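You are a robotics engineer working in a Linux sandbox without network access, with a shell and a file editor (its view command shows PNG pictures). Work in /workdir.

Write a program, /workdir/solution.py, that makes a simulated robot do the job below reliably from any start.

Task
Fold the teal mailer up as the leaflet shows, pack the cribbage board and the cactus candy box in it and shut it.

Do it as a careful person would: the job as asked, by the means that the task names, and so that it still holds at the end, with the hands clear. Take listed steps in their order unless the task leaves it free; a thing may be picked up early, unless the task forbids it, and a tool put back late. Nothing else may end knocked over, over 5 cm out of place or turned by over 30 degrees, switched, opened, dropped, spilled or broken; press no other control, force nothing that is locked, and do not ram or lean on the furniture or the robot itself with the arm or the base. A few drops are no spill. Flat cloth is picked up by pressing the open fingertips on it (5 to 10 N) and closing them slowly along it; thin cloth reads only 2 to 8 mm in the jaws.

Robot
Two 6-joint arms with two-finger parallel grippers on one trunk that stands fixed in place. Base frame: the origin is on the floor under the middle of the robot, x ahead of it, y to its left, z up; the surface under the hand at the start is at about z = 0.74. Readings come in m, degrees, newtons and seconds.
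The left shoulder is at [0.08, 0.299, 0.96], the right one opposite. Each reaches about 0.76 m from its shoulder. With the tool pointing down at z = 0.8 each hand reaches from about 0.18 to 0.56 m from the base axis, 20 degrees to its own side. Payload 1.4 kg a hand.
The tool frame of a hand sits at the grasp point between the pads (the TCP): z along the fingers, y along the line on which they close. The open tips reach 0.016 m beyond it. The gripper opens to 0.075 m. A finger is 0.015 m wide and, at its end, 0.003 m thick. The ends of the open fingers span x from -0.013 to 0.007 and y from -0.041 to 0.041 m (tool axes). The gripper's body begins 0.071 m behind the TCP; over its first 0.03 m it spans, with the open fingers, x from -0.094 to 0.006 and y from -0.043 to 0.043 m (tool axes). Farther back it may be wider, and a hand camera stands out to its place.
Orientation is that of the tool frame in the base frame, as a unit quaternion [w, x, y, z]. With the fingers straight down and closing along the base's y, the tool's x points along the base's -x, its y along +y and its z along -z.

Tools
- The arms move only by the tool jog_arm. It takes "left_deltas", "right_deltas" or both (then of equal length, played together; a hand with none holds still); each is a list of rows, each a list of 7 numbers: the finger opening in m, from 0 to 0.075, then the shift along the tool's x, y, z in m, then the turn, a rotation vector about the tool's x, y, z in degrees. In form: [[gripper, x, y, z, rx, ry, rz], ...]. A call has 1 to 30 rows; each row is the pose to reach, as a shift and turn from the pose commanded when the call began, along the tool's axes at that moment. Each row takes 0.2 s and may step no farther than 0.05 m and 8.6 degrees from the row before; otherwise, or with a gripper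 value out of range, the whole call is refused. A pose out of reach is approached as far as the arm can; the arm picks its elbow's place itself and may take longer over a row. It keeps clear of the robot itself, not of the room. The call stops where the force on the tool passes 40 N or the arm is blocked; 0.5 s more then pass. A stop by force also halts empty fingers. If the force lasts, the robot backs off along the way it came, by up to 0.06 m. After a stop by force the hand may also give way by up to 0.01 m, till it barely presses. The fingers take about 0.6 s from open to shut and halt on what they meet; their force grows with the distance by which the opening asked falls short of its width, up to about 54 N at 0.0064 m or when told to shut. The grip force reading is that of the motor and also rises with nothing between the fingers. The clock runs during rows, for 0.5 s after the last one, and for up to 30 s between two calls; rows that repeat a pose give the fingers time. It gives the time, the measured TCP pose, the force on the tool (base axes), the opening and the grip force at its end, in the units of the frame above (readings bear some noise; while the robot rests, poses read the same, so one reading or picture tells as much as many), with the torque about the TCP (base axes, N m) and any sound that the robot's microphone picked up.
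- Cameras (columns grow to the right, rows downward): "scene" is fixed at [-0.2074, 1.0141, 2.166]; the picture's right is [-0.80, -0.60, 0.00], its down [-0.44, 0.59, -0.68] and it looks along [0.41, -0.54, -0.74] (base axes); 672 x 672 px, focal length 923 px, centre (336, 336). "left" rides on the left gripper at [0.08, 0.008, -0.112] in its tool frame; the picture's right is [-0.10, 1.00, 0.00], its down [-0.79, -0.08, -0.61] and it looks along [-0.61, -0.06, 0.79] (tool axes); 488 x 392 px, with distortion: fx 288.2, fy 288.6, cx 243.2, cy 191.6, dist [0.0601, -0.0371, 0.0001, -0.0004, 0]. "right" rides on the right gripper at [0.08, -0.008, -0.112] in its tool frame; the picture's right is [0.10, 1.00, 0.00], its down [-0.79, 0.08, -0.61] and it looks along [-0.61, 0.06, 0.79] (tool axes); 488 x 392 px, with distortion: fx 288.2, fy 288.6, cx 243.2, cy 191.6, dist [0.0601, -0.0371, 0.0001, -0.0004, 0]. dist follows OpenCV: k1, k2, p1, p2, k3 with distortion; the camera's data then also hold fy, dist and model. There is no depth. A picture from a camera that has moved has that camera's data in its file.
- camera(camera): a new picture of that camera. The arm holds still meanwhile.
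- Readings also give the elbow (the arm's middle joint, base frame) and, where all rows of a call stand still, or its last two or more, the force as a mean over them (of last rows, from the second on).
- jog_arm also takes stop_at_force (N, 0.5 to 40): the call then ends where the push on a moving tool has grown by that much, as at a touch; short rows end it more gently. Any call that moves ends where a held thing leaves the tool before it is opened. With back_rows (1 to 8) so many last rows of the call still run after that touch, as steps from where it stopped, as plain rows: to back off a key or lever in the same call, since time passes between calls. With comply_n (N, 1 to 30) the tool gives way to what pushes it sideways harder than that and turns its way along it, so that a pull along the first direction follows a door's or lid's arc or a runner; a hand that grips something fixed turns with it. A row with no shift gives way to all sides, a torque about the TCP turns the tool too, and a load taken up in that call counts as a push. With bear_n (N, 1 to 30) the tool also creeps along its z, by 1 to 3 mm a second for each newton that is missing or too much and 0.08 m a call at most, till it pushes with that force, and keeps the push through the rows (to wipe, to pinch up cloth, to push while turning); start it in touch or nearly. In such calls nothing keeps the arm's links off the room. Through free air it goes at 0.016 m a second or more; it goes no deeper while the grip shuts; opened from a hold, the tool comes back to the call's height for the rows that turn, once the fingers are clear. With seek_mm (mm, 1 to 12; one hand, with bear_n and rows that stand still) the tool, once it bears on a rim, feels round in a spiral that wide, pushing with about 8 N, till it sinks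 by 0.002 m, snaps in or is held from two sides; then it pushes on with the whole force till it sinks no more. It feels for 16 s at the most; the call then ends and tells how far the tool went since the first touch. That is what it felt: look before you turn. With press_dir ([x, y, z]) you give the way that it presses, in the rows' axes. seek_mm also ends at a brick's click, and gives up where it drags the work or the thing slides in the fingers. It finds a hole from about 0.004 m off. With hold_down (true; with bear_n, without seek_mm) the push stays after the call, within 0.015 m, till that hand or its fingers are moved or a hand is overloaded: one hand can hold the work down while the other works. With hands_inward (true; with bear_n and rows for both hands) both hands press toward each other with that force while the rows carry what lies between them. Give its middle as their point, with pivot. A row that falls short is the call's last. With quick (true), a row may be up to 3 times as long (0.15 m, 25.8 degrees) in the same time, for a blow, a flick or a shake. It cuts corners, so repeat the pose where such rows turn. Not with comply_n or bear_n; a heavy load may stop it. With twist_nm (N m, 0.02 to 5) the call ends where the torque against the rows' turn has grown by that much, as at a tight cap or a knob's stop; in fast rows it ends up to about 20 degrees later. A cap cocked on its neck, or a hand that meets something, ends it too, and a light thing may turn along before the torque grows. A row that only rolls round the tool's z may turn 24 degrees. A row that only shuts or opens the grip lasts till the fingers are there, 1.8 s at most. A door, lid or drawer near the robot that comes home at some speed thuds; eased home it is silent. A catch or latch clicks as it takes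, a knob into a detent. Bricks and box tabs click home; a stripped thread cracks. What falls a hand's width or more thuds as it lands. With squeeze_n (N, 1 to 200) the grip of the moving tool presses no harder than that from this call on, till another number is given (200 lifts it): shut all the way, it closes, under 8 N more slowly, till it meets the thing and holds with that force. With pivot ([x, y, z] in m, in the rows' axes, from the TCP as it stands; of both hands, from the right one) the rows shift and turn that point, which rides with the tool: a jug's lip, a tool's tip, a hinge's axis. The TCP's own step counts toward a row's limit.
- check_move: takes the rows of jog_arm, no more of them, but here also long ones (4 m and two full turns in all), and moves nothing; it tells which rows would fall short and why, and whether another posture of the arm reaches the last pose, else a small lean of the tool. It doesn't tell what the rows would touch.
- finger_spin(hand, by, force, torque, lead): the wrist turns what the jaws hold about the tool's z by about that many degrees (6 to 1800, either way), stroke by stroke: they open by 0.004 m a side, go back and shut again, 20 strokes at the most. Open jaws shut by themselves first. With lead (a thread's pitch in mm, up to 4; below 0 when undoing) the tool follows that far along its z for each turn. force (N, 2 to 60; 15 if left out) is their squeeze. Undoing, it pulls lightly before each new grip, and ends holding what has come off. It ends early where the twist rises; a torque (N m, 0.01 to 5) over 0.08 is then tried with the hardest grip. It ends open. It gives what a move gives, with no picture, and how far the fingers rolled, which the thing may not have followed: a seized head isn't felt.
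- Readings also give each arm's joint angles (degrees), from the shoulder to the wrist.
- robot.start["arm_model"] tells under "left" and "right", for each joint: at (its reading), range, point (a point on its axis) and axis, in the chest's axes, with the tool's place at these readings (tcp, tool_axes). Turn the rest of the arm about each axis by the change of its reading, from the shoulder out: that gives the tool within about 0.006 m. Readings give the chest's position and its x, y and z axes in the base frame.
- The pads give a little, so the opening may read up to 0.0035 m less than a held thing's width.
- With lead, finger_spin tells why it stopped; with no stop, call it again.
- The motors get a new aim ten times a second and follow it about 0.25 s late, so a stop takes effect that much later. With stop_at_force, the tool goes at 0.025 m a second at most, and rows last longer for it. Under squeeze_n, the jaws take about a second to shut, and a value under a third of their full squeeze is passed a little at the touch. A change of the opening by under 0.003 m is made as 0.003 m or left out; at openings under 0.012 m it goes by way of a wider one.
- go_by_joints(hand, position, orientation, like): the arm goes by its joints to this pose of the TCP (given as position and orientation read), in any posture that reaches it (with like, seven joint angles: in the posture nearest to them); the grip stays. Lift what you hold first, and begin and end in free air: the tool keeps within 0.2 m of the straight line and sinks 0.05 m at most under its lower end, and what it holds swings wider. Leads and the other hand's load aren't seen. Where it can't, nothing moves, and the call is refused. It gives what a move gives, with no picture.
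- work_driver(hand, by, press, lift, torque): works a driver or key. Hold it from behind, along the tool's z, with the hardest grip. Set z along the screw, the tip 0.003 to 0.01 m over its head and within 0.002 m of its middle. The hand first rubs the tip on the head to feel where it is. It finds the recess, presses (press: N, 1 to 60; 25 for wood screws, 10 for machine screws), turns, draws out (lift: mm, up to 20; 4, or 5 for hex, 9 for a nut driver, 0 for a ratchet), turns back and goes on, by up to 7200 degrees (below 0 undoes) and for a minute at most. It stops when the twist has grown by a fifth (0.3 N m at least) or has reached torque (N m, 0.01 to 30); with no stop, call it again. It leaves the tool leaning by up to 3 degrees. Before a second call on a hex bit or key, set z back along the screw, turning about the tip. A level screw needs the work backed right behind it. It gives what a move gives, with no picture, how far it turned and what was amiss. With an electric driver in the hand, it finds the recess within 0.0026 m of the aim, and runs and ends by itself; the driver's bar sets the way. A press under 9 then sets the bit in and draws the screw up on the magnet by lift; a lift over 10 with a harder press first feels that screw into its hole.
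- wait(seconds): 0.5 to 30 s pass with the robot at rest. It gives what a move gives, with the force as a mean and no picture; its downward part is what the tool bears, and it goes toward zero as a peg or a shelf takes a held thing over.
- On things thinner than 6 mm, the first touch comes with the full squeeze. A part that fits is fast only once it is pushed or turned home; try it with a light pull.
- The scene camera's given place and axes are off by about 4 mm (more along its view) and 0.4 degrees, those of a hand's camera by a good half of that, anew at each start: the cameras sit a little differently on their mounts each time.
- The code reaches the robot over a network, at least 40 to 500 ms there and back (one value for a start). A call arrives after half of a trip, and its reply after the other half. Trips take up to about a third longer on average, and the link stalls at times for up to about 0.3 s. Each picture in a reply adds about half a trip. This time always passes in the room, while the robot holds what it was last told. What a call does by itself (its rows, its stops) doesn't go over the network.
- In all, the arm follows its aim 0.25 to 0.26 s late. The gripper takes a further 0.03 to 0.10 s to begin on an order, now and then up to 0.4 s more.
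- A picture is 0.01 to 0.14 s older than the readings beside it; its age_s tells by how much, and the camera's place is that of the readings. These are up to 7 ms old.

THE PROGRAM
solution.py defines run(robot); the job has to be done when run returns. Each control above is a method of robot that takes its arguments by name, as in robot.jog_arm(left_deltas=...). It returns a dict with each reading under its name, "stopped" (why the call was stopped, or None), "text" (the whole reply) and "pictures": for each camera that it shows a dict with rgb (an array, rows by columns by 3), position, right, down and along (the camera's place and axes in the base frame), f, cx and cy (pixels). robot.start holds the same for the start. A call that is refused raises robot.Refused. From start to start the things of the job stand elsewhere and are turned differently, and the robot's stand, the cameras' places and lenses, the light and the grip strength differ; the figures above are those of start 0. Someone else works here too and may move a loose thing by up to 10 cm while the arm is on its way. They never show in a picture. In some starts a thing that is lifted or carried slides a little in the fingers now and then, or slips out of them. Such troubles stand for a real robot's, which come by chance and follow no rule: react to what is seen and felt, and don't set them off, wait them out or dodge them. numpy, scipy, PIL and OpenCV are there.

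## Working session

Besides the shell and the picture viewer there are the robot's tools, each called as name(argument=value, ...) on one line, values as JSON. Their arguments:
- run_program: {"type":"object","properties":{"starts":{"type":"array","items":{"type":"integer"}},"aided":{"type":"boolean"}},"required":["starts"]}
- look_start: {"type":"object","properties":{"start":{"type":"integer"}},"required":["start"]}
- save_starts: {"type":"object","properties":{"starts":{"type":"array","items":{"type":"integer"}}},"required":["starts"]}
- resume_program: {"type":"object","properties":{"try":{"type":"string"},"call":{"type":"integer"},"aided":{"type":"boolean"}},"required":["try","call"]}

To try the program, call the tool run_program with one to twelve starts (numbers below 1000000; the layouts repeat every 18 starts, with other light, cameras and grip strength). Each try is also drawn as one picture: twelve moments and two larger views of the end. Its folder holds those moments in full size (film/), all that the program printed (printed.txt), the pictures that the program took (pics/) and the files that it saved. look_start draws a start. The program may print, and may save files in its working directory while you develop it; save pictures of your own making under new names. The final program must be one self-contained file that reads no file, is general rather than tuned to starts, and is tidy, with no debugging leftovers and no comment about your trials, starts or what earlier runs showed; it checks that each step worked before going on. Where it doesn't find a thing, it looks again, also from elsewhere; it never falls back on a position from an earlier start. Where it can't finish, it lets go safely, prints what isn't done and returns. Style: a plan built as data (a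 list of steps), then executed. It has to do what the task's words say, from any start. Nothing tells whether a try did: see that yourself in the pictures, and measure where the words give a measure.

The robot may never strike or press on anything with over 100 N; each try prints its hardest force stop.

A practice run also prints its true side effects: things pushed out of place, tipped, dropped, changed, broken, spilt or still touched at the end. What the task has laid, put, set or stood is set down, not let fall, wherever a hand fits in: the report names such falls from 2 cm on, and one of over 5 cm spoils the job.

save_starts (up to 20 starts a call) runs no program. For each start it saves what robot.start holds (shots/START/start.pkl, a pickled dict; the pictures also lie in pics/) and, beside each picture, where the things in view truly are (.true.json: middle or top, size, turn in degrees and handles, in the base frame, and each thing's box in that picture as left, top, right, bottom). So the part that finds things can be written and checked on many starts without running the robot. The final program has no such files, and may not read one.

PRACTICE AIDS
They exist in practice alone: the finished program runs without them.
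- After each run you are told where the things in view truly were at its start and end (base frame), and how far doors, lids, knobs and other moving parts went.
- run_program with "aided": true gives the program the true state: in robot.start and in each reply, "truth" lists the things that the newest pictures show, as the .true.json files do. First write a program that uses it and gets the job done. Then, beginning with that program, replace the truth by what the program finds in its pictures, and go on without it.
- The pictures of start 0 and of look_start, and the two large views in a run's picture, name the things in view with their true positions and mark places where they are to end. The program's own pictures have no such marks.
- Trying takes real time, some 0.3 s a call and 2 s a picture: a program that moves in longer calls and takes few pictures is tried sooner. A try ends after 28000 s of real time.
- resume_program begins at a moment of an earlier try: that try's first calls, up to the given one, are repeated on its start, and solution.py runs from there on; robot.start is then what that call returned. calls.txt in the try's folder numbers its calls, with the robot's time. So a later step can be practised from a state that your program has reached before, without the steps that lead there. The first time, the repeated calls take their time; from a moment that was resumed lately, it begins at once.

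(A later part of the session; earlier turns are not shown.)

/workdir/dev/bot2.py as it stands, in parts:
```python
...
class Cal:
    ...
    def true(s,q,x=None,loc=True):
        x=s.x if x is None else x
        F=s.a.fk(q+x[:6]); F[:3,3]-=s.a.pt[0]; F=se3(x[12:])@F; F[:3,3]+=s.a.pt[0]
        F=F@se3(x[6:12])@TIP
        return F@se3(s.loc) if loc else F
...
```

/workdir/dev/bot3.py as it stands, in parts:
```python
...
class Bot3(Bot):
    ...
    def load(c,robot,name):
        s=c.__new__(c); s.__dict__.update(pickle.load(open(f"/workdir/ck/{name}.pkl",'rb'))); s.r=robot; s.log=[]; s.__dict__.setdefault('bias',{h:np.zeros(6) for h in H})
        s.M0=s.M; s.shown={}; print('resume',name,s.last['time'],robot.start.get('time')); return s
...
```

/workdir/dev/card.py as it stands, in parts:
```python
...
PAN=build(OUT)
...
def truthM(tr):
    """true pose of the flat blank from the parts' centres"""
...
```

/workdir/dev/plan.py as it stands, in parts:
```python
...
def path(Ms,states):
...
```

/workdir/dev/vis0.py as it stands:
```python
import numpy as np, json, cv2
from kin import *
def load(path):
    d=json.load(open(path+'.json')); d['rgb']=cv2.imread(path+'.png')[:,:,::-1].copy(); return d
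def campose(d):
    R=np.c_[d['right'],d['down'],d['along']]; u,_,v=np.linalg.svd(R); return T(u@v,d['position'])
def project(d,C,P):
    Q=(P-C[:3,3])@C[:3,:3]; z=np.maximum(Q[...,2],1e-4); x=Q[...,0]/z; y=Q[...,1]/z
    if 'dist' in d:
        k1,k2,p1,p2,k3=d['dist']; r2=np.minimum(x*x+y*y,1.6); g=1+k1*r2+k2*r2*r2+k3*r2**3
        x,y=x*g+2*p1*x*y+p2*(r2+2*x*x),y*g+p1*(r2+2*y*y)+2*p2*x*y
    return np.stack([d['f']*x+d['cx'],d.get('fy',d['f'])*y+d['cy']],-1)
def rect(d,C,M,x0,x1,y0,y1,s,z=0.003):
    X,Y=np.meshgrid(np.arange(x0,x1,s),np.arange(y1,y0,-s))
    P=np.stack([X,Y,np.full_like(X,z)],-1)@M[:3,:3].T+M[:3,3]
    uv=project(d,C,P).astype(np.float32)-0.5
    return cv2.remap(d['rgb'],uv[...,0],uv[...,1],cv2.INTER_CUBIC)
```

resume_program(try="085_start11", call=378, aided=true)

```text
start 11: the program ran to its end; ended at 735 s after 34 calls; force stops 0; side effects: none; picture: runs/090_start11/film.png
truly, at the start (base frame, m): teal mailer middle [0.408, 0.015, 0.741], turned -99.0 degrees; cribbage board middle [0.529, 0.264, 0.748], turned 51.0 degrees; teal mailer inside top [0.412, 0.014, 0.743], turned -99.0 degrees; cactus candy box middle [0.23, -0.163, 0.749], turned 91.0 degrees; teal mailer right front ear middle [0.31, -0.079, 0.741], turned to -0.0 degrees (shut 90.0, open 0.0); teal mailer right outer wall middle [0.389, -0.104, 0.741], turned to -0.0 degrees (shut 90.0, open 0.0); teal mailer right wall top middle [0.383, -0.138, 0.741], turned to -0.0 degrees (shut 90.0, open 0.0); teal mailer right inner wall middle [0.378, -0.172, 0.741], turned to -0.0 degrees (shut 90.0, open 0.0); teal mailer front wall middle [0.326, 0.028, 0.741], turned to 0.0 degrees (shut 90.0, open 0.0); teal mailer right back ear middle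 [0.471, -0.104, 0.741], turned to 0.0 degrees (shut 90.0, open 0.0); teal mailer back wall middle [0.49, 0.001, 0.741], turned to -0.0 degrees (shut 90.0, open 0.0); teal mailer left front ear middle [0.344, 0.134, 0.741], turned to -0.0 degrees (shut 90.0, open 0.0); teal mailer right lid wing middle [0.554, -0.11, 0.741], turned to 0.0 degrees (shut 90.0, open 0.0); teal mailer left outer wall middle [0.427, 0.133, 0.741], turned to -0.0 degrees (shut 90.0, open 0.0); teal mailer lid middle [0.57, -0.011, 0.741], turned to -0.0 degrees (shut 90.0, open 0.0); teal mailer left back ear middle [0.505, 0.108, 0.741], turned to 0.0 degrees (shut 90.0, open 0.0)
truly, at the end (base frame, m): teal mailer lid middle [0.369, 0.052, 0.802], turned to 91.1 degrees (shut 90.0, open 0.0); teal mailer left wall top middle [0.37, 0.137, 0.805], turned to 86.4 degrees (shut 90.0, open 0.0); teal mailer tuck flap middle [0.32, 0.053, 0.772], turned to 88.5 degrees (shut 90.0, open 0.0); teal mailer front wall middle [0.317, 0.053, 0.773], turned to 89.2 degrees (shut 90.0, open 0.0); teal mailer right wall top middle [0.368, -0.033, 0.805], turned to 86.1 degrees (shut 90.0, open 0.0); teal mailer left inner wall middle [0.37, 0.133, 0.774], turned to 93.0 degrees (shut 90.0, open 0.0); teal mailer back wall middle [0.42, 0.051, 0.773], turned to 91.2 degrees (shut 90.0, open 0.0); teal mailer right inner wall middle [0.368, -0.03, 0.774], turned to 93.2 degrees (shut 90.0, open 0.0); teal mailer right outer wall middle [0.368, -0.037, 0.773], turned to 89.6 degrees (shut 90.0, open 0.0); mailer leaflet middle [0.589, -0.425, 0.873], turned -90.0 degrees
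truly, parts that move: teal mailer right front ear turns from 90 (shut) to 0 (open) degrees: -0 at the start, -0 to 89.5 on the way, 89.5 at the end; teal mailer right outer wall turns from 90 (shut) to 0 (open) degrees: -0 at the start, -0 to 89.6 on the way, 89.6 at the end; teal mailer right wall top turns from 90 (shut) to 0 (open) degrees: -0 at the start, -0 to 86.4 on the way, 86.1 at the end; teal mailer right inner wall turns from 90 (shut) to 0 (open) degrees: -0 at the start, -0 to 93.2 on the way, 93.2 at the end; teal mailer front wall turns from 90 (shut) to 0 (open) degrees: 0 at the start, 0 to 90.2 on the way, 89.2 at the end; teal mailer right back ear turns from 90 (shut) to 0 (open) degrees: 0 at the start, 0 to 89.5 on the way, 89.5 at the end; teal mailer back wall turns from 90 (shut) to 0 (open) degrees: -0 at the start, -0 to 91.2 on the way, 91.2 at the end; teal mailer left front ear turns from 90 (shut) to 0 (open) degrees: -0 at the start, -0 to 89.5 on the way, 89.5 at the end
resume t2 656.4 656.5
  look44 l 96/176 chi5 [-0.1 -2.1 1.0] 
grasp |l[-28.4 52.3 198.2] e[1.6 -0.9 1.2] F[-0 -1 -0] g2.2/52 |M[-1 5 1] 0 t0 bw=89 fw=90 lfe=89 liw=93 llw=91 low=90 lwt=86 rbe=89 rlw=90 rwt=86 tf=6
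rolled |l[-28.4 16.9 189.1] e[1.6 -3.5 -1.1] F[0 -0 4] g2.2/52 |M[-1 5 1] 0 t0 l=11 riw=93 tf=23
rolled |l[-29.1 5.8 168.6] e[0.9 0.4 -1.3] F[1 -0 4] g2.2/52 |M[0 6 1] 0 t0 l=9 tf=68
back |l[-28.4 33.4 190.5] e[1.6 1.3 -0.2] F[-1 -2 0] g2.2/52 |M[1 5 1] 0 t0 l=0 tf=36
ckpt t3 t 680.6
open |l[-25.6 29.4 195.9] e[-0.3 -3.8 1.4] F[-0 -1 -1] g26.0/0 |M[1 5 1] 0 t0 
flap18/52 |l[-23.4 0.7 173.9] e[1.9 11.6 0.3] F[1 1 4] g26.3/0 |M[1 5 1] 0 t0 bw=91 l=13 tf=55
flap22/80 |l[-23.9 -5.6 163.3] e[1.4 14.2 10.8] F[0 1 7] g26.6/2 |M[1 5 1] 0 t0 l=16 tf=70
flap18/108 |l[-25.1 18.0 165.0] e[0.2 26.0 23.2] F[-1 -2 9] g27.2/6 |M[1 5 3] 0 t2 l=7 tf=85
free |l[-25.3 13.5 209.0] e[0.1 -0.9 -0.8] F[-1 -1 -1] g26.0/0 |M[1 6 1] 0 t0 l=3 tf=50
  look45 l 70/114 chi23 [-1.8 -3.5 -0.0] 
ckpt u t 705.4
lid18/85 |l[-8.4 -8.3 154.7] e[1.8 5.6 0.8] F[-1 -0 4] g71.7/0 |M[1 6 1] 0 t0 l=17 row=90 tf=88
lid25/112 |l[-9.1 -7.1 129.5] e[1.1 8.4 -1.8] F[-0 -3 2] g46.2/0 |M[1 6 1] 0 t0 l=12 tf=122
lid26/130 |l[-6.9 2.3 124.0] e[3.3 10.0 0.2] F[-0 0 5] g28.6/2 |M[2 4 1] 0 t0 l=16 rfe=90 tf=142
lid53/130 |l[-6.2 -15.2 97.3] e[4.0 12.8 6.8] F[-1 2 3] g28.8/4 l=38 tf=144
lid67/130 |l[-6.5 -22.1 78.8] e[3.7 9.9 8.4] F[-0 -0 4] g28.8/3 l=54
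ckpt v t 717.0
rear finger at 61.65110757584446
open |l[-7.5 -27.5 90.4] e[2.8 9.1 2.5] F[-1 0 3] g61.9/1 l=59 tf=107
down |l[-7.7 -34.6 69.2] e[2.5 6.6 0.5] F[0 0 5] g61.9/0 l=86 tf=93
pressed |l[-9.0 -35.2 64.0] e[1.2 6.0 -4.6] F[-1 -0 11] g61.9/0 l=92 tf=88
off |l[-9.0 -41.4 148.5] e[1.3 -0.2 -0.1] F[0 0 -2] g61.9/0 
end
```

```bash
cd /workdir
cp -r dev dev_old
python3 - <<'EOF'
import json,glob,sys,pickle
sys.path.insert(0,'dev')
from card import *
for s in range(18):
    T_={}
    for f in glob.glob(f'shots/{s}/**/*.true.json',recursive=True):
        j=json.load(open(f)); 
        for t in (j if isinstance(j,list) else j['things']): T_[t['name']]=t
    if s==0: print({k:v for k,v in T_.items() if 'now' not in v})
    M=truthM(list(T_.values())); P=np.concatenate([p['poly'] for p in PAN.values()])@M[:2,:2].T+M[:2,3]
    lf=T_.get('mailer leaflet',{})
    print(s,M[:2,3].round(3),round(np.degrees(np.arctan2(M[1,0],M[0,0]))),'x',P[:,0].min().round(3),P[:,0].max().round(3),'y',P[:,1].min().round(3),P[:,1].max().round(3),'z',T_['teal mailer']['centre'][2],'leaf',lf.get('centre'),lf.get('yaw'),[ (n[:5],T_[n].get('size')) for n in T_ if n[:2] in('ca','cr')] if s<3 else '')
EOF
```

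```text
{'teal mailer': {'name': 'teal mailer', 'centre': [0.438, 0.17, 0.741], 'size': [0.176, 0.103, 0.003], 'yaw': -80.0, 'tilt': 0, 'foot_top_z': [0.74, 0.743], 'box': [62, 74, 235, 187]}, 'cribbage board': {'name': 'cribbage board', 'centre': [0.697, 0.408, 0.748], 'size': [0.115, 0.042, 0.017], 'yaw': -89.0, 'tilt': 0, 'foot_top_z': [0.74, 0.757], 'box': [297, 259, 329, 284]}, 'teal mailer inside': {'name': 'teal mailer inside', 'top': [0.442, 0.17, 0.743], 'size': [0.132, 0.076], 'yaw': -80.0}, 'cactus candy box': {'name': 'cactus candy box', 'centre': [0.48, -0.247, 0.749], 'size': [0.095, 0.055, 0.019], 'yaw': 151.0, 'tilt': 0, 'foot_top_z': [0.74, 0.759]}}
0 [0.438 0.17 ] -80 x 0.31 0.715 y -0.054 0.394 z 0.741 leaf None None [('cribb', [0.115, 0.042, 0.017]), ('cactu', [0.095, 0.055, 0.019])]
1 [ 0.398 -0.004] -119 x 0.248 0.662 y -0.219 0.21 z 0.741 leaf None None [('cribb', [0.115, 0.042, 0.017]), ('cactu', [0.095, 0.055, 0.019])]
2 [0.257 0.151] -120 x 0.107 0.52 y -0.062 0.364 z 0.741 leaf None None [('cribb', [0.115, 0.042, 0.017]), ('cactu', [0.095, 0.055, 0.019])]
3 [0.34  0.192] -153 x 0.123 0.556 y -0.075 0.34 z 0.741 leaf None None 
4 [0.313 0.139] -118 x 0.165 0.579 y -0.077 0.354 z 0.741 leaf None None 
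5 [0.484 0.18 ] 169 x 0.259 0.708 y -0.097 0.31 z 0.741 leaf None None 
6 [0.421 0.165] -108 x 0.283 0.696 y -0.058 0.388 z 0.741 leaf None None 
7 [0.396 0.101] -64 x 0.249 0.664 y -0.116 0.319 z 0.741 leaf [0.68, -0.23, 0.873] -85.0 
8 [0.293 0.074] -88 x 0.175 0.566 y -0.147 0.295 z 0.741 leaf None None 
9 [ 0.457 -0.052] -70 x 0.316 0.731 y -0.274 0.17 z 0.742 leaf [0.668, -0.452, 0.873] -90.0 
10 [0.47  0.033] 47 x 0.23 0.652 y -0.159 0.262 z 0.741 leaf None None 
11 [0.408 0.015] -99 x 0.281 0.684 y -0.209 0.239 z 0.741 leaf None None 
12 [0.39  0.114] -82 x 0.266 0.666 y -0.11 0.338 z 0.741 leaf None None 
13 [ 0.426 -0.079] -61 x 0.277 0.691 y -0.294 0.135 z 0.741 leaf None None 
14 [0.421 0.043] -109 x 0.28 0.695 y -0.179 0.265 z 0.741 leaf None None 
15 [ 0.363 -0.017] -108 x 0.224 0.638 y -0.239 0.206 z 0.741 leaf None None 
16 [0.28  0.012] -102 x 0.149 0.557 y -0.212 0.236 z 0.741 leaf None None 
17 [0.255 0.072] -85 x 0.133 0.53 y -0.151 0.295 z 0.741 leaf None None 
```

```bash
cd /workdir; cat dev/top.py dev/vis0.py dev/tips.py; ls shots/0 shots/0/pics
```

```text
import numpy as np, cv2, pickle, sys
from vis0 import *
def top(d,z=.74,s=400):
    X,Y=np.meshgrid(np.linspace(1.0,0,s),np.linspace(.7,-.8,int(s*1.5)),indexing='ij')
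    uv=project(d,campose(d),np.c_[X.ravel(),Y.ravel(),np.full(X.size,z)]).reshape(*X.shape,2).astype(np.float32)
    im=cv2.remap(d['rgb'],uv[...,0],uv[...,1],cv2.INTER_LINEAR)
    for x in np.arange(.1,1,.1):
        for y in np.arange(-.7,.7,.1): cv2.circle(im,(int((.7-y)*s),int((1-x)*s)),2 if abs(x-.5)<.01 or abs(y)<.01 else 1,(255,0,0),-1)
    return im
if __name__=='__main__':
    ims=[]
    for k in map(int,sys.argv[1:]):
        im=top(pickle.load(open(f'/workdir/shots/{k}/start.pkl','rb'))['pictures']['scene']); cv2.putText(im,str(k),(5,25),0,.9,(255,255,0),2); ims.append(im)
    cv2.imwrite('/workdir/pics/m.png',np.vstack([np.hstack(ims[i:i+3]) for i in range(0,len(ims),3)])[...,::-1])
import numpy as np, json, cv2
from kin import *
def load(path):
    d=json.load(open(path+'.json')); d['rgb']=cv2.imread(path+'.png')[:,:,::-1].copy(); return d
def campose(d):
    R=np.c_[d['right'],d['down'],d['along']]; u,_,v=np.linalg.svd(R); return T(u@v,d['position'])
def project(d,C,P):
    Q=(P-C[:3,3])@C[:3,:3]; z=np.maximum(Q[...,2],1e-4); x=Q[...,0]/z; y=Q[...,1]/z
    if 'dist' in d:
        k1,k2,p1,p2,k3=d['dist']; r2=np.minimum(x*x+y*y,1.6); g=1+k1*r2+k2*r2*r2+k3*r2**3
        x,y=x*g+2*p1*x*y+p2*(r2+2*x*x),y*g+p1*(r2+2*y*y)+2*p2*x*y
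    return np.stack([d['f']*x+d['cx'],d.get('fy',d['f'])*y+d['cy']],-1)
def rect(d,C,M,x0,x1,y0,y1,s,z=0.003):
    X,Y=np.meshgrid(np.arange(x0,x1,s),np.arange(y1,y0,-s))
    P=np.stack([X,Y,np.full_like(X,z)],-1)@M[:3,:3].T+M[:3,3]
    uv=project(d,C,P).astype(np.float32)-0.5
    return cv2.remap(d['rgb'],uv[...,0],uv[...,1],cv2.INTER_CUBIC)
import numpy as np, cv2
from scipy.ndimage import map_coordinates
def find_tip(rgb,guess,lean):
    """centroid of the last 30 px^2 of a fingertip; lean: columns per row along the finger"""
    f=rgb.astype(np.float32); u,v=np.round(guess).astype(int); R=22
    win=f[v-R:v+R+8,u-R:u+R]; 
    dark=win.max(2); fg=np.median(win[dark<=np.percentile(dark,8)],0); bg=np.median(win[:8].reshape(-1,3),0)
    d=bg-fg
    if np.linalg.norm(d)<40: return None
    a=(bg-win)@d/(d@d)
    n,lab=cv2.connectedComponents((a>.5).astype(np.uint8)); k=np.bincount(lab[-1],minlength=n); k[0]=0
    if k.max()==0: return None
    m=lab==k.argmax(); ys,xs=np.nonzero(m); y0=ys.min(); x0=int(xs[ys<=y0+1].mean())
    if y0<6 or not 10<x0<2*R-10 or y0>2*R-8: return None
    sub=win[y0-6:y0+12,x0-10:x0+11]; ms=m[y0-6:y0+12,x0-10:x0+11].astype(np.uint8)
    ring=(cv2.dilate(ms,np.ones((9,9)))>0)&(cv2.dilate(ms,np.ones((5,5)))==0); core=cv2.erode(ms,np.ones((3,3)))>0
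    if core.sum()<8: return None
    bg=np.median(sub[ring],0); fg=np.median(sub[core],0); d=bg-fg; a=(bg-sub)@d/(d@d)
    if np.std(a[ring])>.15: return None
    s=8; A=cv2.resize(a,None,fx=s,fy=s,interpolation=cv2.INTER_CUBIC)>.5
    A&=cv2.resize(cv2.dilate(ms,np.ones((5,5))),None,fx=s,fy=s,interpolation=cv2.INTER_NEAREST)>0
    ys,xs=np.nonzero(A); N=30*s*s
    if len(ys)<N: return None
    return np.array([u-R+x0-10+(xs[:N].mean()+.5)/s,v-R+y0-6+(ys[:N].mean()+.5)/s])
shots/0:
pics
start.pkl

shots/0/pics:
000_left.json
000_left.png
000_left.true.json
000_right.json
000_right.png
000_right.true.json
000_scene.json
000_scene.png
000_scene.true.json
```

```bash
cd /workdir && wc dev/*.py && cat dev/kin.py dev/lib.py dev/card.py dev/vis0.py dev/tips.py
```

```text
   78   305  4494 dev/bot2.py
  161   746 10550 dev/bot3.py
  102   292  5875 dev/card.py
    8    48   733 dev/crop.py
   42   212  2299 dev/dry.py
  151   479  8943 dev/est.py
   23    83  1362 dev/hand.py
   57   142  2491 dev/kin.py
   79   361  4799 dev/lib.py
   20    65  1068 dev/mont.py
  335  1328 27149 dev/ops.py
   18    45  1014 dev/p_close.py
   18    49  1053 dev/p_close2.py
   16    52   963 dev/p_close3.py
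   19    54  1003 dev/p_ear.py
   18    49   780 dev/p_flap.py
   40   102  1922 dev/p_wing.py
   20    62  1037 dev/p_wing2.py
  117   437  7721 dev/plan.py
    7    22   423 dev/t1.py
   24    87  1426 dev/tips.py
   14    48   871 dev/top.py
   17    45   900 dev/vis0.py
 1384  5113 88876 total
import numpy as np
from scipy.spatial.transform import Rotation as Rot
def rv(v): 
    v=np.asarray(v,float); a=np.linalg.norm(v)
    if a<1e-12: return np.eye(3)
    k=v/a; K=np.array([[0,-k[2],k[1]],[k[2],0,-k[0]],[-k[1],k[0],0]])
    return np.eye(3)+np.sin(a)*K+(1-np.cos(a))*K@K
def logR(R): return Rot.from_matrix(R).as_rotvec()
def Rx(d): return rv([np.radians(d),0,0])
def Ry(d): return rv([0,np.radians(d),0])
def Rz(d): return rv([0,0,np.radians(d)])
def T(R=None,p=(0,0,0)):
    M=np.eye(4)
    if R is not None: M[:3,:3]=R
    M[:3,3]=p; return M
def inv(M): return T(M[:3,:3].T,-M[:3,:3].T@M[:3,3])
def q2R(q): return Rot.from_quat([q[1],q[2],q[3],q[0]]).as_matrix()
def R2q(R):
    q=Rot.from_matrix(R).as_quat(); return [float(q[3]),float(q[0]),float(q[1]),float(q[2])]
DOWN=np.diag([-1.,1,-1])
def tool(z,x):
    z=np.array(z,float); z/=np.linalg.norm(z); x=np.array(x,float); x-=z*(x@z); x/=np.linalg.norm(x)
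    return np.c_[x,np.cross(z,x),z]
IDX=[0,1,3,4,5,6]
class Arm:
    def __init__(s,start,hand):
        m=start['arm_model'][hand]; c=np.array(start['chest position'])
        s.q0=np.radians(np.array(m['at'])[IDX]); s.lim=np.radians(np.array(m['range'])[IDX])
        s.pt=np.array(m['point'])[IDX]+c; a=np.array(m['axis'])[IDX]; s.ax=a/np.linalg.norm(a,axis=1)[:,None]
        R=np.array(m['tool_axes']).T; u,_,v=np.linalg.svd(R)
        s.T0=T(u@v,np.array(m['tcp'])+c)
    def fk(s,q,full=False):
        M=np.eye(4); P=[];A=[]
        for i in range(6):
            P.append(M[:3,:3]@s.pt[i]+M[:3,3]); A.append(M[:3,:3]@s.ax[i])
            R=rv(s.ax[i]*(q[i]-s.q0[i])); M=M@T(R,s.pt[i]-R@s.pt[i])
        M=M@s.T0
        if not full: return M
        P=np.array(P);A=np.array(A)
        J=np.r_[np.cross(A,M[:3,3]-P).T,A.T]
        return M,J,P
    def ik(s,G,q=None,n=60,margin=0):
        if q is None: q=s.seed(G)
        q=np.array(q,float); W=np.array([1,1,1,.2,.2,.2])
        lo=s.lim[:,0]+np.radians(margin);hi=s.lim[:,1]-np.radians(margin)
        for i in range(n):
            M,J,_=s.fk(q,True)
            e=np.r_[G[:3,3]-M[:3,3],logR(G[:3,:3]@M[:3,:3].T)]*W
            if np.linalg.norm(e)<1e-5: break
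            J=J*W[:,None]
            d=np.linalg.solve(J.T@J+1e-5*np.eye(6),J.T@e)
            d*=min(1,0.4/np.abs(d).max())
            q=np.clip(q+d,lo,hi)
        return q,np.linalg.norm(e)
    def seed(s,G):
        w=G[:3,3]-0.17*G[:3,2]-s.pt[0]; a=np.arctan2(w[1],w[0])*s.ax[0][2]
        return np.r_[a,np.radians([35,90,50,90,0])]
import numpy as np, json, pickle
from kin import *
np.set_printoptions(precision=4,suppress=True,linewidth=200)
H=('left','right')
def reading(r,h): return T(q2R(r[h+'_orientation']),r[h+'_position'])
def interp(A,B,t):
    return T(rv(logR(B[:3,:3]@A[:3,:3].T)*t)@A[:3,:3],A[:3,3]*(1-t)+B[:3,3]*t)
def dist(A,B): return np.linalg.norm(A[:3,3]-B[:3,3]),np.degrees(np.linalg.norm(logR(B[:3,:3]@A[:3,:3].T)))
class Bot:
    def __init__(s,robot):
        s.r=robot; s.last=robot.start
        s.cmd={h:reading(s.last,h) for h in H}; s.grip={h:0.075 for h in H}
        s.arm={h:Arm(pickle.load(open('/workdir/shots/0/start.pkl','rb')),h) for h in H}
        s.truth={}; s.log=[]
    def rec(s,kind,**k):
        s.log.append(dict(kind=kind,cmd={h:s.cmd[h].copy() for h in H},r={a:b for a,b in s.last.items() if a not in('pictures','text','arm_model')},**k))
    def save(s): pickle.dump(s.log,open('log.pkl','wb'))
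    def pose(s,h): return reading(s.last,h)
    def q(s,h): return np.radians(np.array(s.last[h+'_joint angles'])[IDX])
    def move(s,left=None,right=None,gl=None,gr=None,v=0.03,w=6,hold=0,**kw):
        way={h:([p] if isinstance(p,np.ndarray) else list(p)) for h,p in (('left',left),('right',right)) if p is not None}
        gs={}
        for h,g in (('left',gl),('right',gr)):
            if g is not None:
                gs[h]=list(np.atleast_1d(g)); s.grip[h]=gs[h][-1]; way.setdefault(h,[s.cmd[h]])
        n=max(len(p) for p in way.values())
        for h in way: way[h]=[s.cmd[h]]+way[h]+[way[h][-1]]*(n-len(way[h]))
        rows={h:[] for h in way}; gap={h:[] for h in way}
        for i in range(n):
            k=max(1,int(np.ceil(max(max(d[0]/v,d[1]/w) for d in (dist(way[h][i],way[h][i+1]) for h in way))-1e-6)))
            for h in way: rows[h]+=[interp(way[h][i],way[h][i+1],(j+1)/k) for j in range(k)]; gap[h]+=[gs[h][min(i,len(gs[h])-1)] if h in gs else s.grip[h]]*k
        for h in way: rows[h]+=[rows[h][-1]]*hold; gap[h]+=gap[h][-1:]*hold
        N=len(rows[h])
        nxt=0
        while nxt<N:
            a=nxt; nxt+=30; args={}
            for h in way:
                Ci=inv(s.cmd[h]); out=[]
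                for P,g in zip(rows[h][a:a+30],gap[h][a:a+30]):
                    D=Ci@P; out.append([float(g),*map(float,D[:3,3]),*map(float,np.degrees(logR(D[:3,:3])))])
                args[h+'_deltas']=out
            r=s.r.jog_arm(**args,**kw); s.last=r
            for h in way: s.cmd[h]=rows[h][a:a+30][-1]
            extra={k:x for k,x in r.items() if not k.startswith(('left_','right_','chest')) and k not in('text','time','truth','pictures','stopped') and 'joints allow' not in k and 'stops so far' not in k}
            if 'heard' in r: s.heard=getattr(s,'heard','')+r['heard']
            if extra and not (r['stopped'] and 'held thing' in r['text'] and len(extra)==1): print('   !',str(extra)[:230])
            if r['stopped'] and 'held thing' in r['text']:
                import re
                for h in H:
                    if h not in way: way[h]=None; rows[h]=[s.cmd[h]]*N; gap[h]=[s.grip[h]]*N
                    s.cmd[h]=s.pose(h)
                nxt=min(N-1,a+int(re.search(r'stopped in row (\d+)',r['text']).group(1))); s.rec('move')
                k=int(max(max(d[0]/.04,d[1]/7) for d in (dist(s.cmd[h],rows[h][nxt]) for h in way)))
                for h in way: rows[h][nxt:nxt]=[interp(s.cmd[h],rows[h][nxt],(j+1)/(k+1)) for j in range(k)]; gap[h][nxt:nxt]=[gap[h][nxt]]*k
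                N+=k; continue
            if r['stopped'] or any('out of reach' in k for k in r):
                for h in H: s.cmd[h]=s.pose(h)
                s.rec('stop'); break
            s.rec('move')
        return r
    def goj(s,h,G):
        q,e=s.arm[h].ik(G)
        like=np.degrees(np.insert(q,2,0)).tolist()
        s.last=s.r.go_by_joints(hand=h,position=G[:3,3].tolist(),orientation=R2q(G[:3,:3]),like=like); s.cmd[h]=G
        return s.last
    def cam(s,c):
        r=s.r.camera(camera=c)
        for t in r.get('truth',[]): s.truth[t['name'].replace('teal mailer ','')]=t
        s.rec('cam',cam=c,pic=r['pictures'][c]); return r['pictures'][c]
    def show(s,tag,hs=H):
        for h in hs:
            P=s.pose(h); C=s.cmd[h]
            Mi=inv(getattr(s,'M',np.eye(4))); tip=lambda A:(Mi@A@[0,0,.016,1])[:3]*1000
            print(tag,h[0],'tip',tip(P).round(1),'err',(tip(P)-tip(C)).round(1),'F',(Mi[:3,:3]@s.last[h+'_wrist_force']).round(1),'gap',s.last[h+'_finger_gap'])
    def tr(s):
        T_={t['name'].replace('teal mailer ',''):t for t in s.last.get('truth',[])}
        s.truth.update(T_)
        m=T_.get('teal mailer',{})
        print('   T',m.get('centre'),m.get('yaw'),m.get('tilt'),' '.join(f"{''.join(w[0] for w in n.split())}={t['now']:.0f}" for n,t in sorted(T_.items()) if 'now' in t and abs(t['now'])>0.7))
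import numpy as np, cv2
from kin import *
from vis0 import project, campose, load
from scipy.ndimage import map_coordinates
TH=0.003
def sym(half): return half+[(-x,y) for x,y in half[::-1]]
def symy(half): return half+[(x,-y) for x,y in half[::-1]]
def build(outl):
    P={}
    def add(n,par,piv,ax,poly): P[n]=dict(parent=par,piv=np.array([*piv,1.5])/1000,ax=np.array([*ax,0.]),poly=np.array(poly,float)/1000)
    add('base',None,(0,0),(1,0),sym([(88.3,-51.5),(88.3,51.5)]))
    add('fw','base',(0,-51.5),(-1,0),outl['fw'])
    add('bw','base',(0,51.5),(1,0),outl['bw'])
    add('l','bw',(0,114.6),(1,0),outl['l'])
    add('tf','l',(0,214),(1,0),outl['tf'])
    for s,c in((1,'r'),(-1,'l')):
        m=lambda poly,t=1:[(s*x,t*y) for x,y in poly][::s*t]
        add(c+'fe','fw',(s*85,0),(0,-s),m(outl['ear'],-1))
        add(c+'be','bw',(s*85,0),(0,-s),m(outl['ear']))
        add(c+'ow','base',(s*88.3,0),(0,-s),m(outl['ow']))
        add(c+'wt',c+'ow',(s*151.3,0),(0,-s),m(outl['wt']))
        add(c+'iw',c+'wt',(s*158.1,0),(0,-s),m(outl['iw']))
        add(c+'lw','l',(s*77.3,0),(0,-s),m(outl['lw']))
    return P
OUT=dict(fw=sym([(85.5,-114.6),(85.5,-51.5)]),bw=sym([(85.5,51.5),(85.5,114.6)]),l=sym([(78.1,114.6),(78.1,214.2)]),
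 tf=sym([(72.6,214),(72.5,252),(66.4,265.4),(53,271.6)]),
 ear=[(85,55),(128,55),(132.4,58.5),(132.4,96.8),(107,111.4),(85,112.4)],
 ow=symy([(88.3,-53.3),(152.3,-53.1)]),wt=symy([(151.3,-48.8),(158.1,-48.8)]),iw=symy([(158.1,-48.8),(219.5,-45.9)]),
 lw=[(77.3,115.6),(97.9,123.3),(118.5,141.5),(131.2,159.8),(131,189.4),(77.3,208.2)])
PAN=build(OUT)
def frames(ang,PAN=None):
    PAN=PAN or globals()['PAN']
    F={}
    for n,p in PAN.items():
        if p['parent'] is None: F[n]=np.eye(4); continue
        R=rv(p['ax']*np.radians(ang.get(n,0.))); F[n]=F[p['parent']]@T(R,p['piv']-R@p['piv'])
    if ang.get('_root'): A=inv(F[ang['_root']]); F={n:A@f for n,f in F.items()}
    return F
def inside(poly,q,m=0):
    e=np.roll(poly,-1,0)-poly; n=np.c_[e[:,1],-e[:,0]]; n/=np.linalg.norm(n,axis=1)[:,None]
    return (q@n.T-(poly*n).sum(1)<m).all(-1)
def flat_edges(PAN,step=0.004):
    pts=[];nr=[];own=[]
    for n,p in PAN.items():
        poly=p['poly']
        for k,(a,b) in enumerate(zip(poly,np.roll(poly,-1,0))):
            L=np.linalg.norm(b-a); t=(b-a)/L; nn=np.array([t[1],-t[0]]); N=max(1,int(L/step))
            for j in range(N):
                q=a+t*L*(j+.5)/N
                if any(inside(o['poly'],q+nn*0.005) for o in PAN.values()): continue
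                if n=='fw' and abs(q[0])<.014: continue
                if n[1:]=='iw' and abs(q[1])<.011: continue
                pts.append(q);nr.append(nn);own.append((n,k))
    return np.array(pts),np.array(nr),own
def teal(rgb):
    f=rgb.astype(np.float32); return (f[...,1]+f[...,2])/2-f[...,0]
def fit_flat(d,C,M,ranges=(25,15,8,4,3,2),show=False,PAN=PAN):
    """C: camera pose in base; returns camera pose in mailer frame"""
    pts,nr,own=flat_edges(PAN); P=np.c_[pts,np.full(len(pts),TH)]; N=np.c_[nr,np.zeros(len(nr))]
    X0=inv(M)@C; X=X0.copy(); f=d['rgb'].astype(np.float32); te=teal(d['rgb']); val=f.max(2); h,w=te.shape
    rel=te/(val+10)
    for rg in ranges:
        uv=project(d,X,P); tg=project(d,X,P+np.cross([0,0,1],N)*1e-3)-uv; n=np.c_[tg[:,1],-tg[:,0]]; n/=np.linalg.norm(n,axis=1)[:,None]+1e-12
        n*=np.sign(((project(d,X,P+N*1e-3)-uv)*n).sum(1))[:,None]
        s=np.arange(-rg-3,rg+3.1,.5); S=uv[:,None]+n[:,None]*s[None,:,None]-.5
        samp=lambda im:map_coordinates(im,[S[...,1],S[...,0]],order=1,cval=np.nan)
        r=samp(rel); g=samp(np.maximum(te,0))
        sc=g[:,:-4]-g[:,4:]; sc=sc[:,4:-4]
        ok=(r[:,:-12]>.2)&(r[:,12:]<.1)
        sc=np.nan_to_num(sc); j=np.where(ok,sc,0).argmax(1); i=np.arange(len(j)); good=ok[i,j]&(j>0)&(j<sc.shape[1]-1)
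        good&=((P-X[:3,3])@X[:3,2]>0.03)
        out=np.nanmin(np.stack([r[i,np.minimum(j+k,r.shape[1]-1)] for k in (12,14,16,18,20,24)]),0); good&=out<-.12
        j=np.clip(j,1,sc.shape[1]-2); a,b,c=sc[i,j-1],sc[i,j],sc[i,j+1]
        off=s[j+6]+.5*np.clip(.5*(a-c)/np.minimum(a-2*b+c,-1e-6),-1,1)
        tgt=uv+n*(off[:,None]+.3)
        for it in range(4):
            res=lambda Y:((project(d,Y,P[good])-tgt[good])*n[good]).sum(1)
            e=res(X); up=lambda v:X@T(rv(v[3:]),v[:3])
            J=np.array([(res(up(np.eye(6)[k]*1e-5))-e)/1e-5 for k in range(6)]).T
            W=1/(1+(e/max(rg/4,.5))**2)
            D=inv(X0)@X; x=np.r_[D[:3,3],logR(D[:3,:3])]; Pr=np.diag(1/np.array([.015]*3+[.06]*3)**2)
            X=up(-np.linalg.solve(J.T@(J*W[:,None])+Pr,J.T@(W*e)+Pr@x))
    e=res(X)
    return X,dict(n=int(good.sum()),rms=float(np.sqrt(np.median(e**2))),tgt=tgt,good=good,own=own,P=P,N=N)
def backproj(d,X,uv,z=TH):
    K=np.array([[d['f'],0,d['cx']],[0,d.get('fy',d['f']),d['cy']],[0,0,1]])
    q=cv2.undistortPoints(np.array(uv,float).reshape(-1,1,2),K,np.array(d.get('dist',np.zeros(5)),float)).reshape(-1,2)
    r=np.c_[q,np.ones(len(q))]@X[:3,:3].T
    return X[:3,3]+r*((z-X[2,3])/r[:,2])[:,None]
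NOM={'fw':(0,-82.7),'bw':(0,83.4),'l':(0,164.6),'tf':(0,242.1),'rfe':(107.55,-81.5),'rbe':(107.55,81.6),'row':(120,0),'rwt':(154.9,0),'riw':(188.8,0),'rlw':(100.3,164.2)}
for _k in list(NOM):
    if _k[0]=='r': NOM['l'+_k[1:]]=(-NOM[_k][0],NOM[_k][1])
def short(n): return ''.join(w[0] for w in n.replace('teal mailer ','').split())
def truthM(tr):
    """true pose of the flat blank from the parts' centres"""
    A=[];B=[]
    for t in tr:
        if t['name']=='teal mailer': A.append((0,0));B.append(t['centre'][:2]);y=t['yaw']
        elif 'now' in t and abs(t['now'])<2: A.append(NOM[short(t['name'])]);B.append(t['centre'][:2])
    A=np.array(A)/1000;B=np.array(B); a=(A-A.mean(0))@[1,1j];b=(B-B.mean(0))@[1,1j]
    th=np.degrees(np.angle((b*a.conj()).sum())) if len(A)>2 else y
    R=Rz(th); return T(R,[*(B.mean(0)-R[:2,:2]@A.mean(0)),0.74])
import numpy as np, json, cv2
from kin import *
def load(path):
    d=json.load(open(path+'.json')); d['rgb']=cv2.imread(path+'.png')[:,:,::-1].copy(); return d
def campose(d):
    R=np.c_[d['right'],d['down'],d['along']]; u,_,v=np.linalg.svd(R); return T(u@v,d['position'])
def project(d,C,P):
    Q=(P-C[:3,3])@C[:3,:3]; z=np.maximum(Q[...,2],1e-4); x=Q[...,0]/z; y=Q[...,1]/z
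    if 'dist' in d:
        k1,k2,p1,p2,k3=d['dist']; r2=np.minimum(x*x+y*y,1.6); g=1+k1*r2+k2*r2*r2+k3*r2**3
        x,y=x*g+2*p1*x*y+p2*(r2+2*x*x),y*g+p1*(r2+2*y*y)+2*p2*x*y
    return np.stack([d['f']*x+d['cx'],d.get('fy',d['f'])*y+d['cy']],-1)
def rect(d,C,M,x0,x1,y0,y1,s,z=0.003):
    X,Y=np.meshgrid(np.arange(x0,x1,s),np.arange(y1,y0,-s))
    P=np.stack([X,Y,np.full_like(X,z)],-1)@M[:3,:3].T+M[:3,3]
    uv=project(d,C,P).astype(np.float32)-0.5
    return cv2.remap(d['rgb'],uv[...,0],uv[...,1],cv2.INTER_CUBIC)
import numpy as np, cv2
from scipy.ndimage import map_coordinates
def find_tip(rgb,guess,lean):
    """centroid of the last 30 px^2 of a fingertip; lean: columns per row along the finger"""
    f=rgb.astype(np.float32); u,v=np.round(guess).astype(int); R=22
    win=f[v-R:v+R+8,u-R:u+R]; 
    dark=win.max(2); fg=np.median(win[dark<=np.percentile(dark,8)],0); bg=np.median(win[:8].reshape(-1,3),0)
    d=bg-fg
    if np.linalg.norm(d)<40: return None
    a=(bg-win)@d/(d@d)
    n,lab=cv2.connectedComponents((a>.5).astype(np.uint8)); k=np.bincount(lab[-1],minlength=n); k[0]=0
    if k.max()==0: return None
    m=lab==k.argmax(); ys,xs=np.nonzero(m); y0=ys.min(); x0=int(xs[ys<=y0+1].mean())
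    if y0<6 or not 10<x0<2*R-10 or y0>2*R-8: return None
    sub=win[y0-6:y0+12,x0-10:x0+11]; ms=m[y0-6:y0+12,x0-10:x0+11].astype(np.uint8)
    ring=(cv2.dilate(ms,np.ones((9,9)))>0)&(cv2.dilate(ms,np.ones((5,5)))==0); core=cv2.erode(ms,np.ones((3,3)))>0
    if core.sum()<8: return None
    bg=np.median(sub[ring],0); fg=np.median(sub[core],0); d=bg-fg; a=(bg-sub)@d/(d@d)
    if np.std(a[ring])>.15: return None
    s=8; A=cv2.resize(a,None,fx=s,fy=s,interpolation=cv2.INTER_CUBIC)>.5
    A&=cv2.resize(cv2.dilate(ms,np.ones((5,5))),None,fx=s,fy=s,interpolation=cv2.INTER_NEAREST)>0
    ys,xs=np.nonzero(A); N=30*s*s
    if len(ys)<N: return None
    return np.array([u-R+x0-10+(xs[:N].mean()+.5)/s,v-R+y0-6+(ys[:N].mean()+.5)/s])
```

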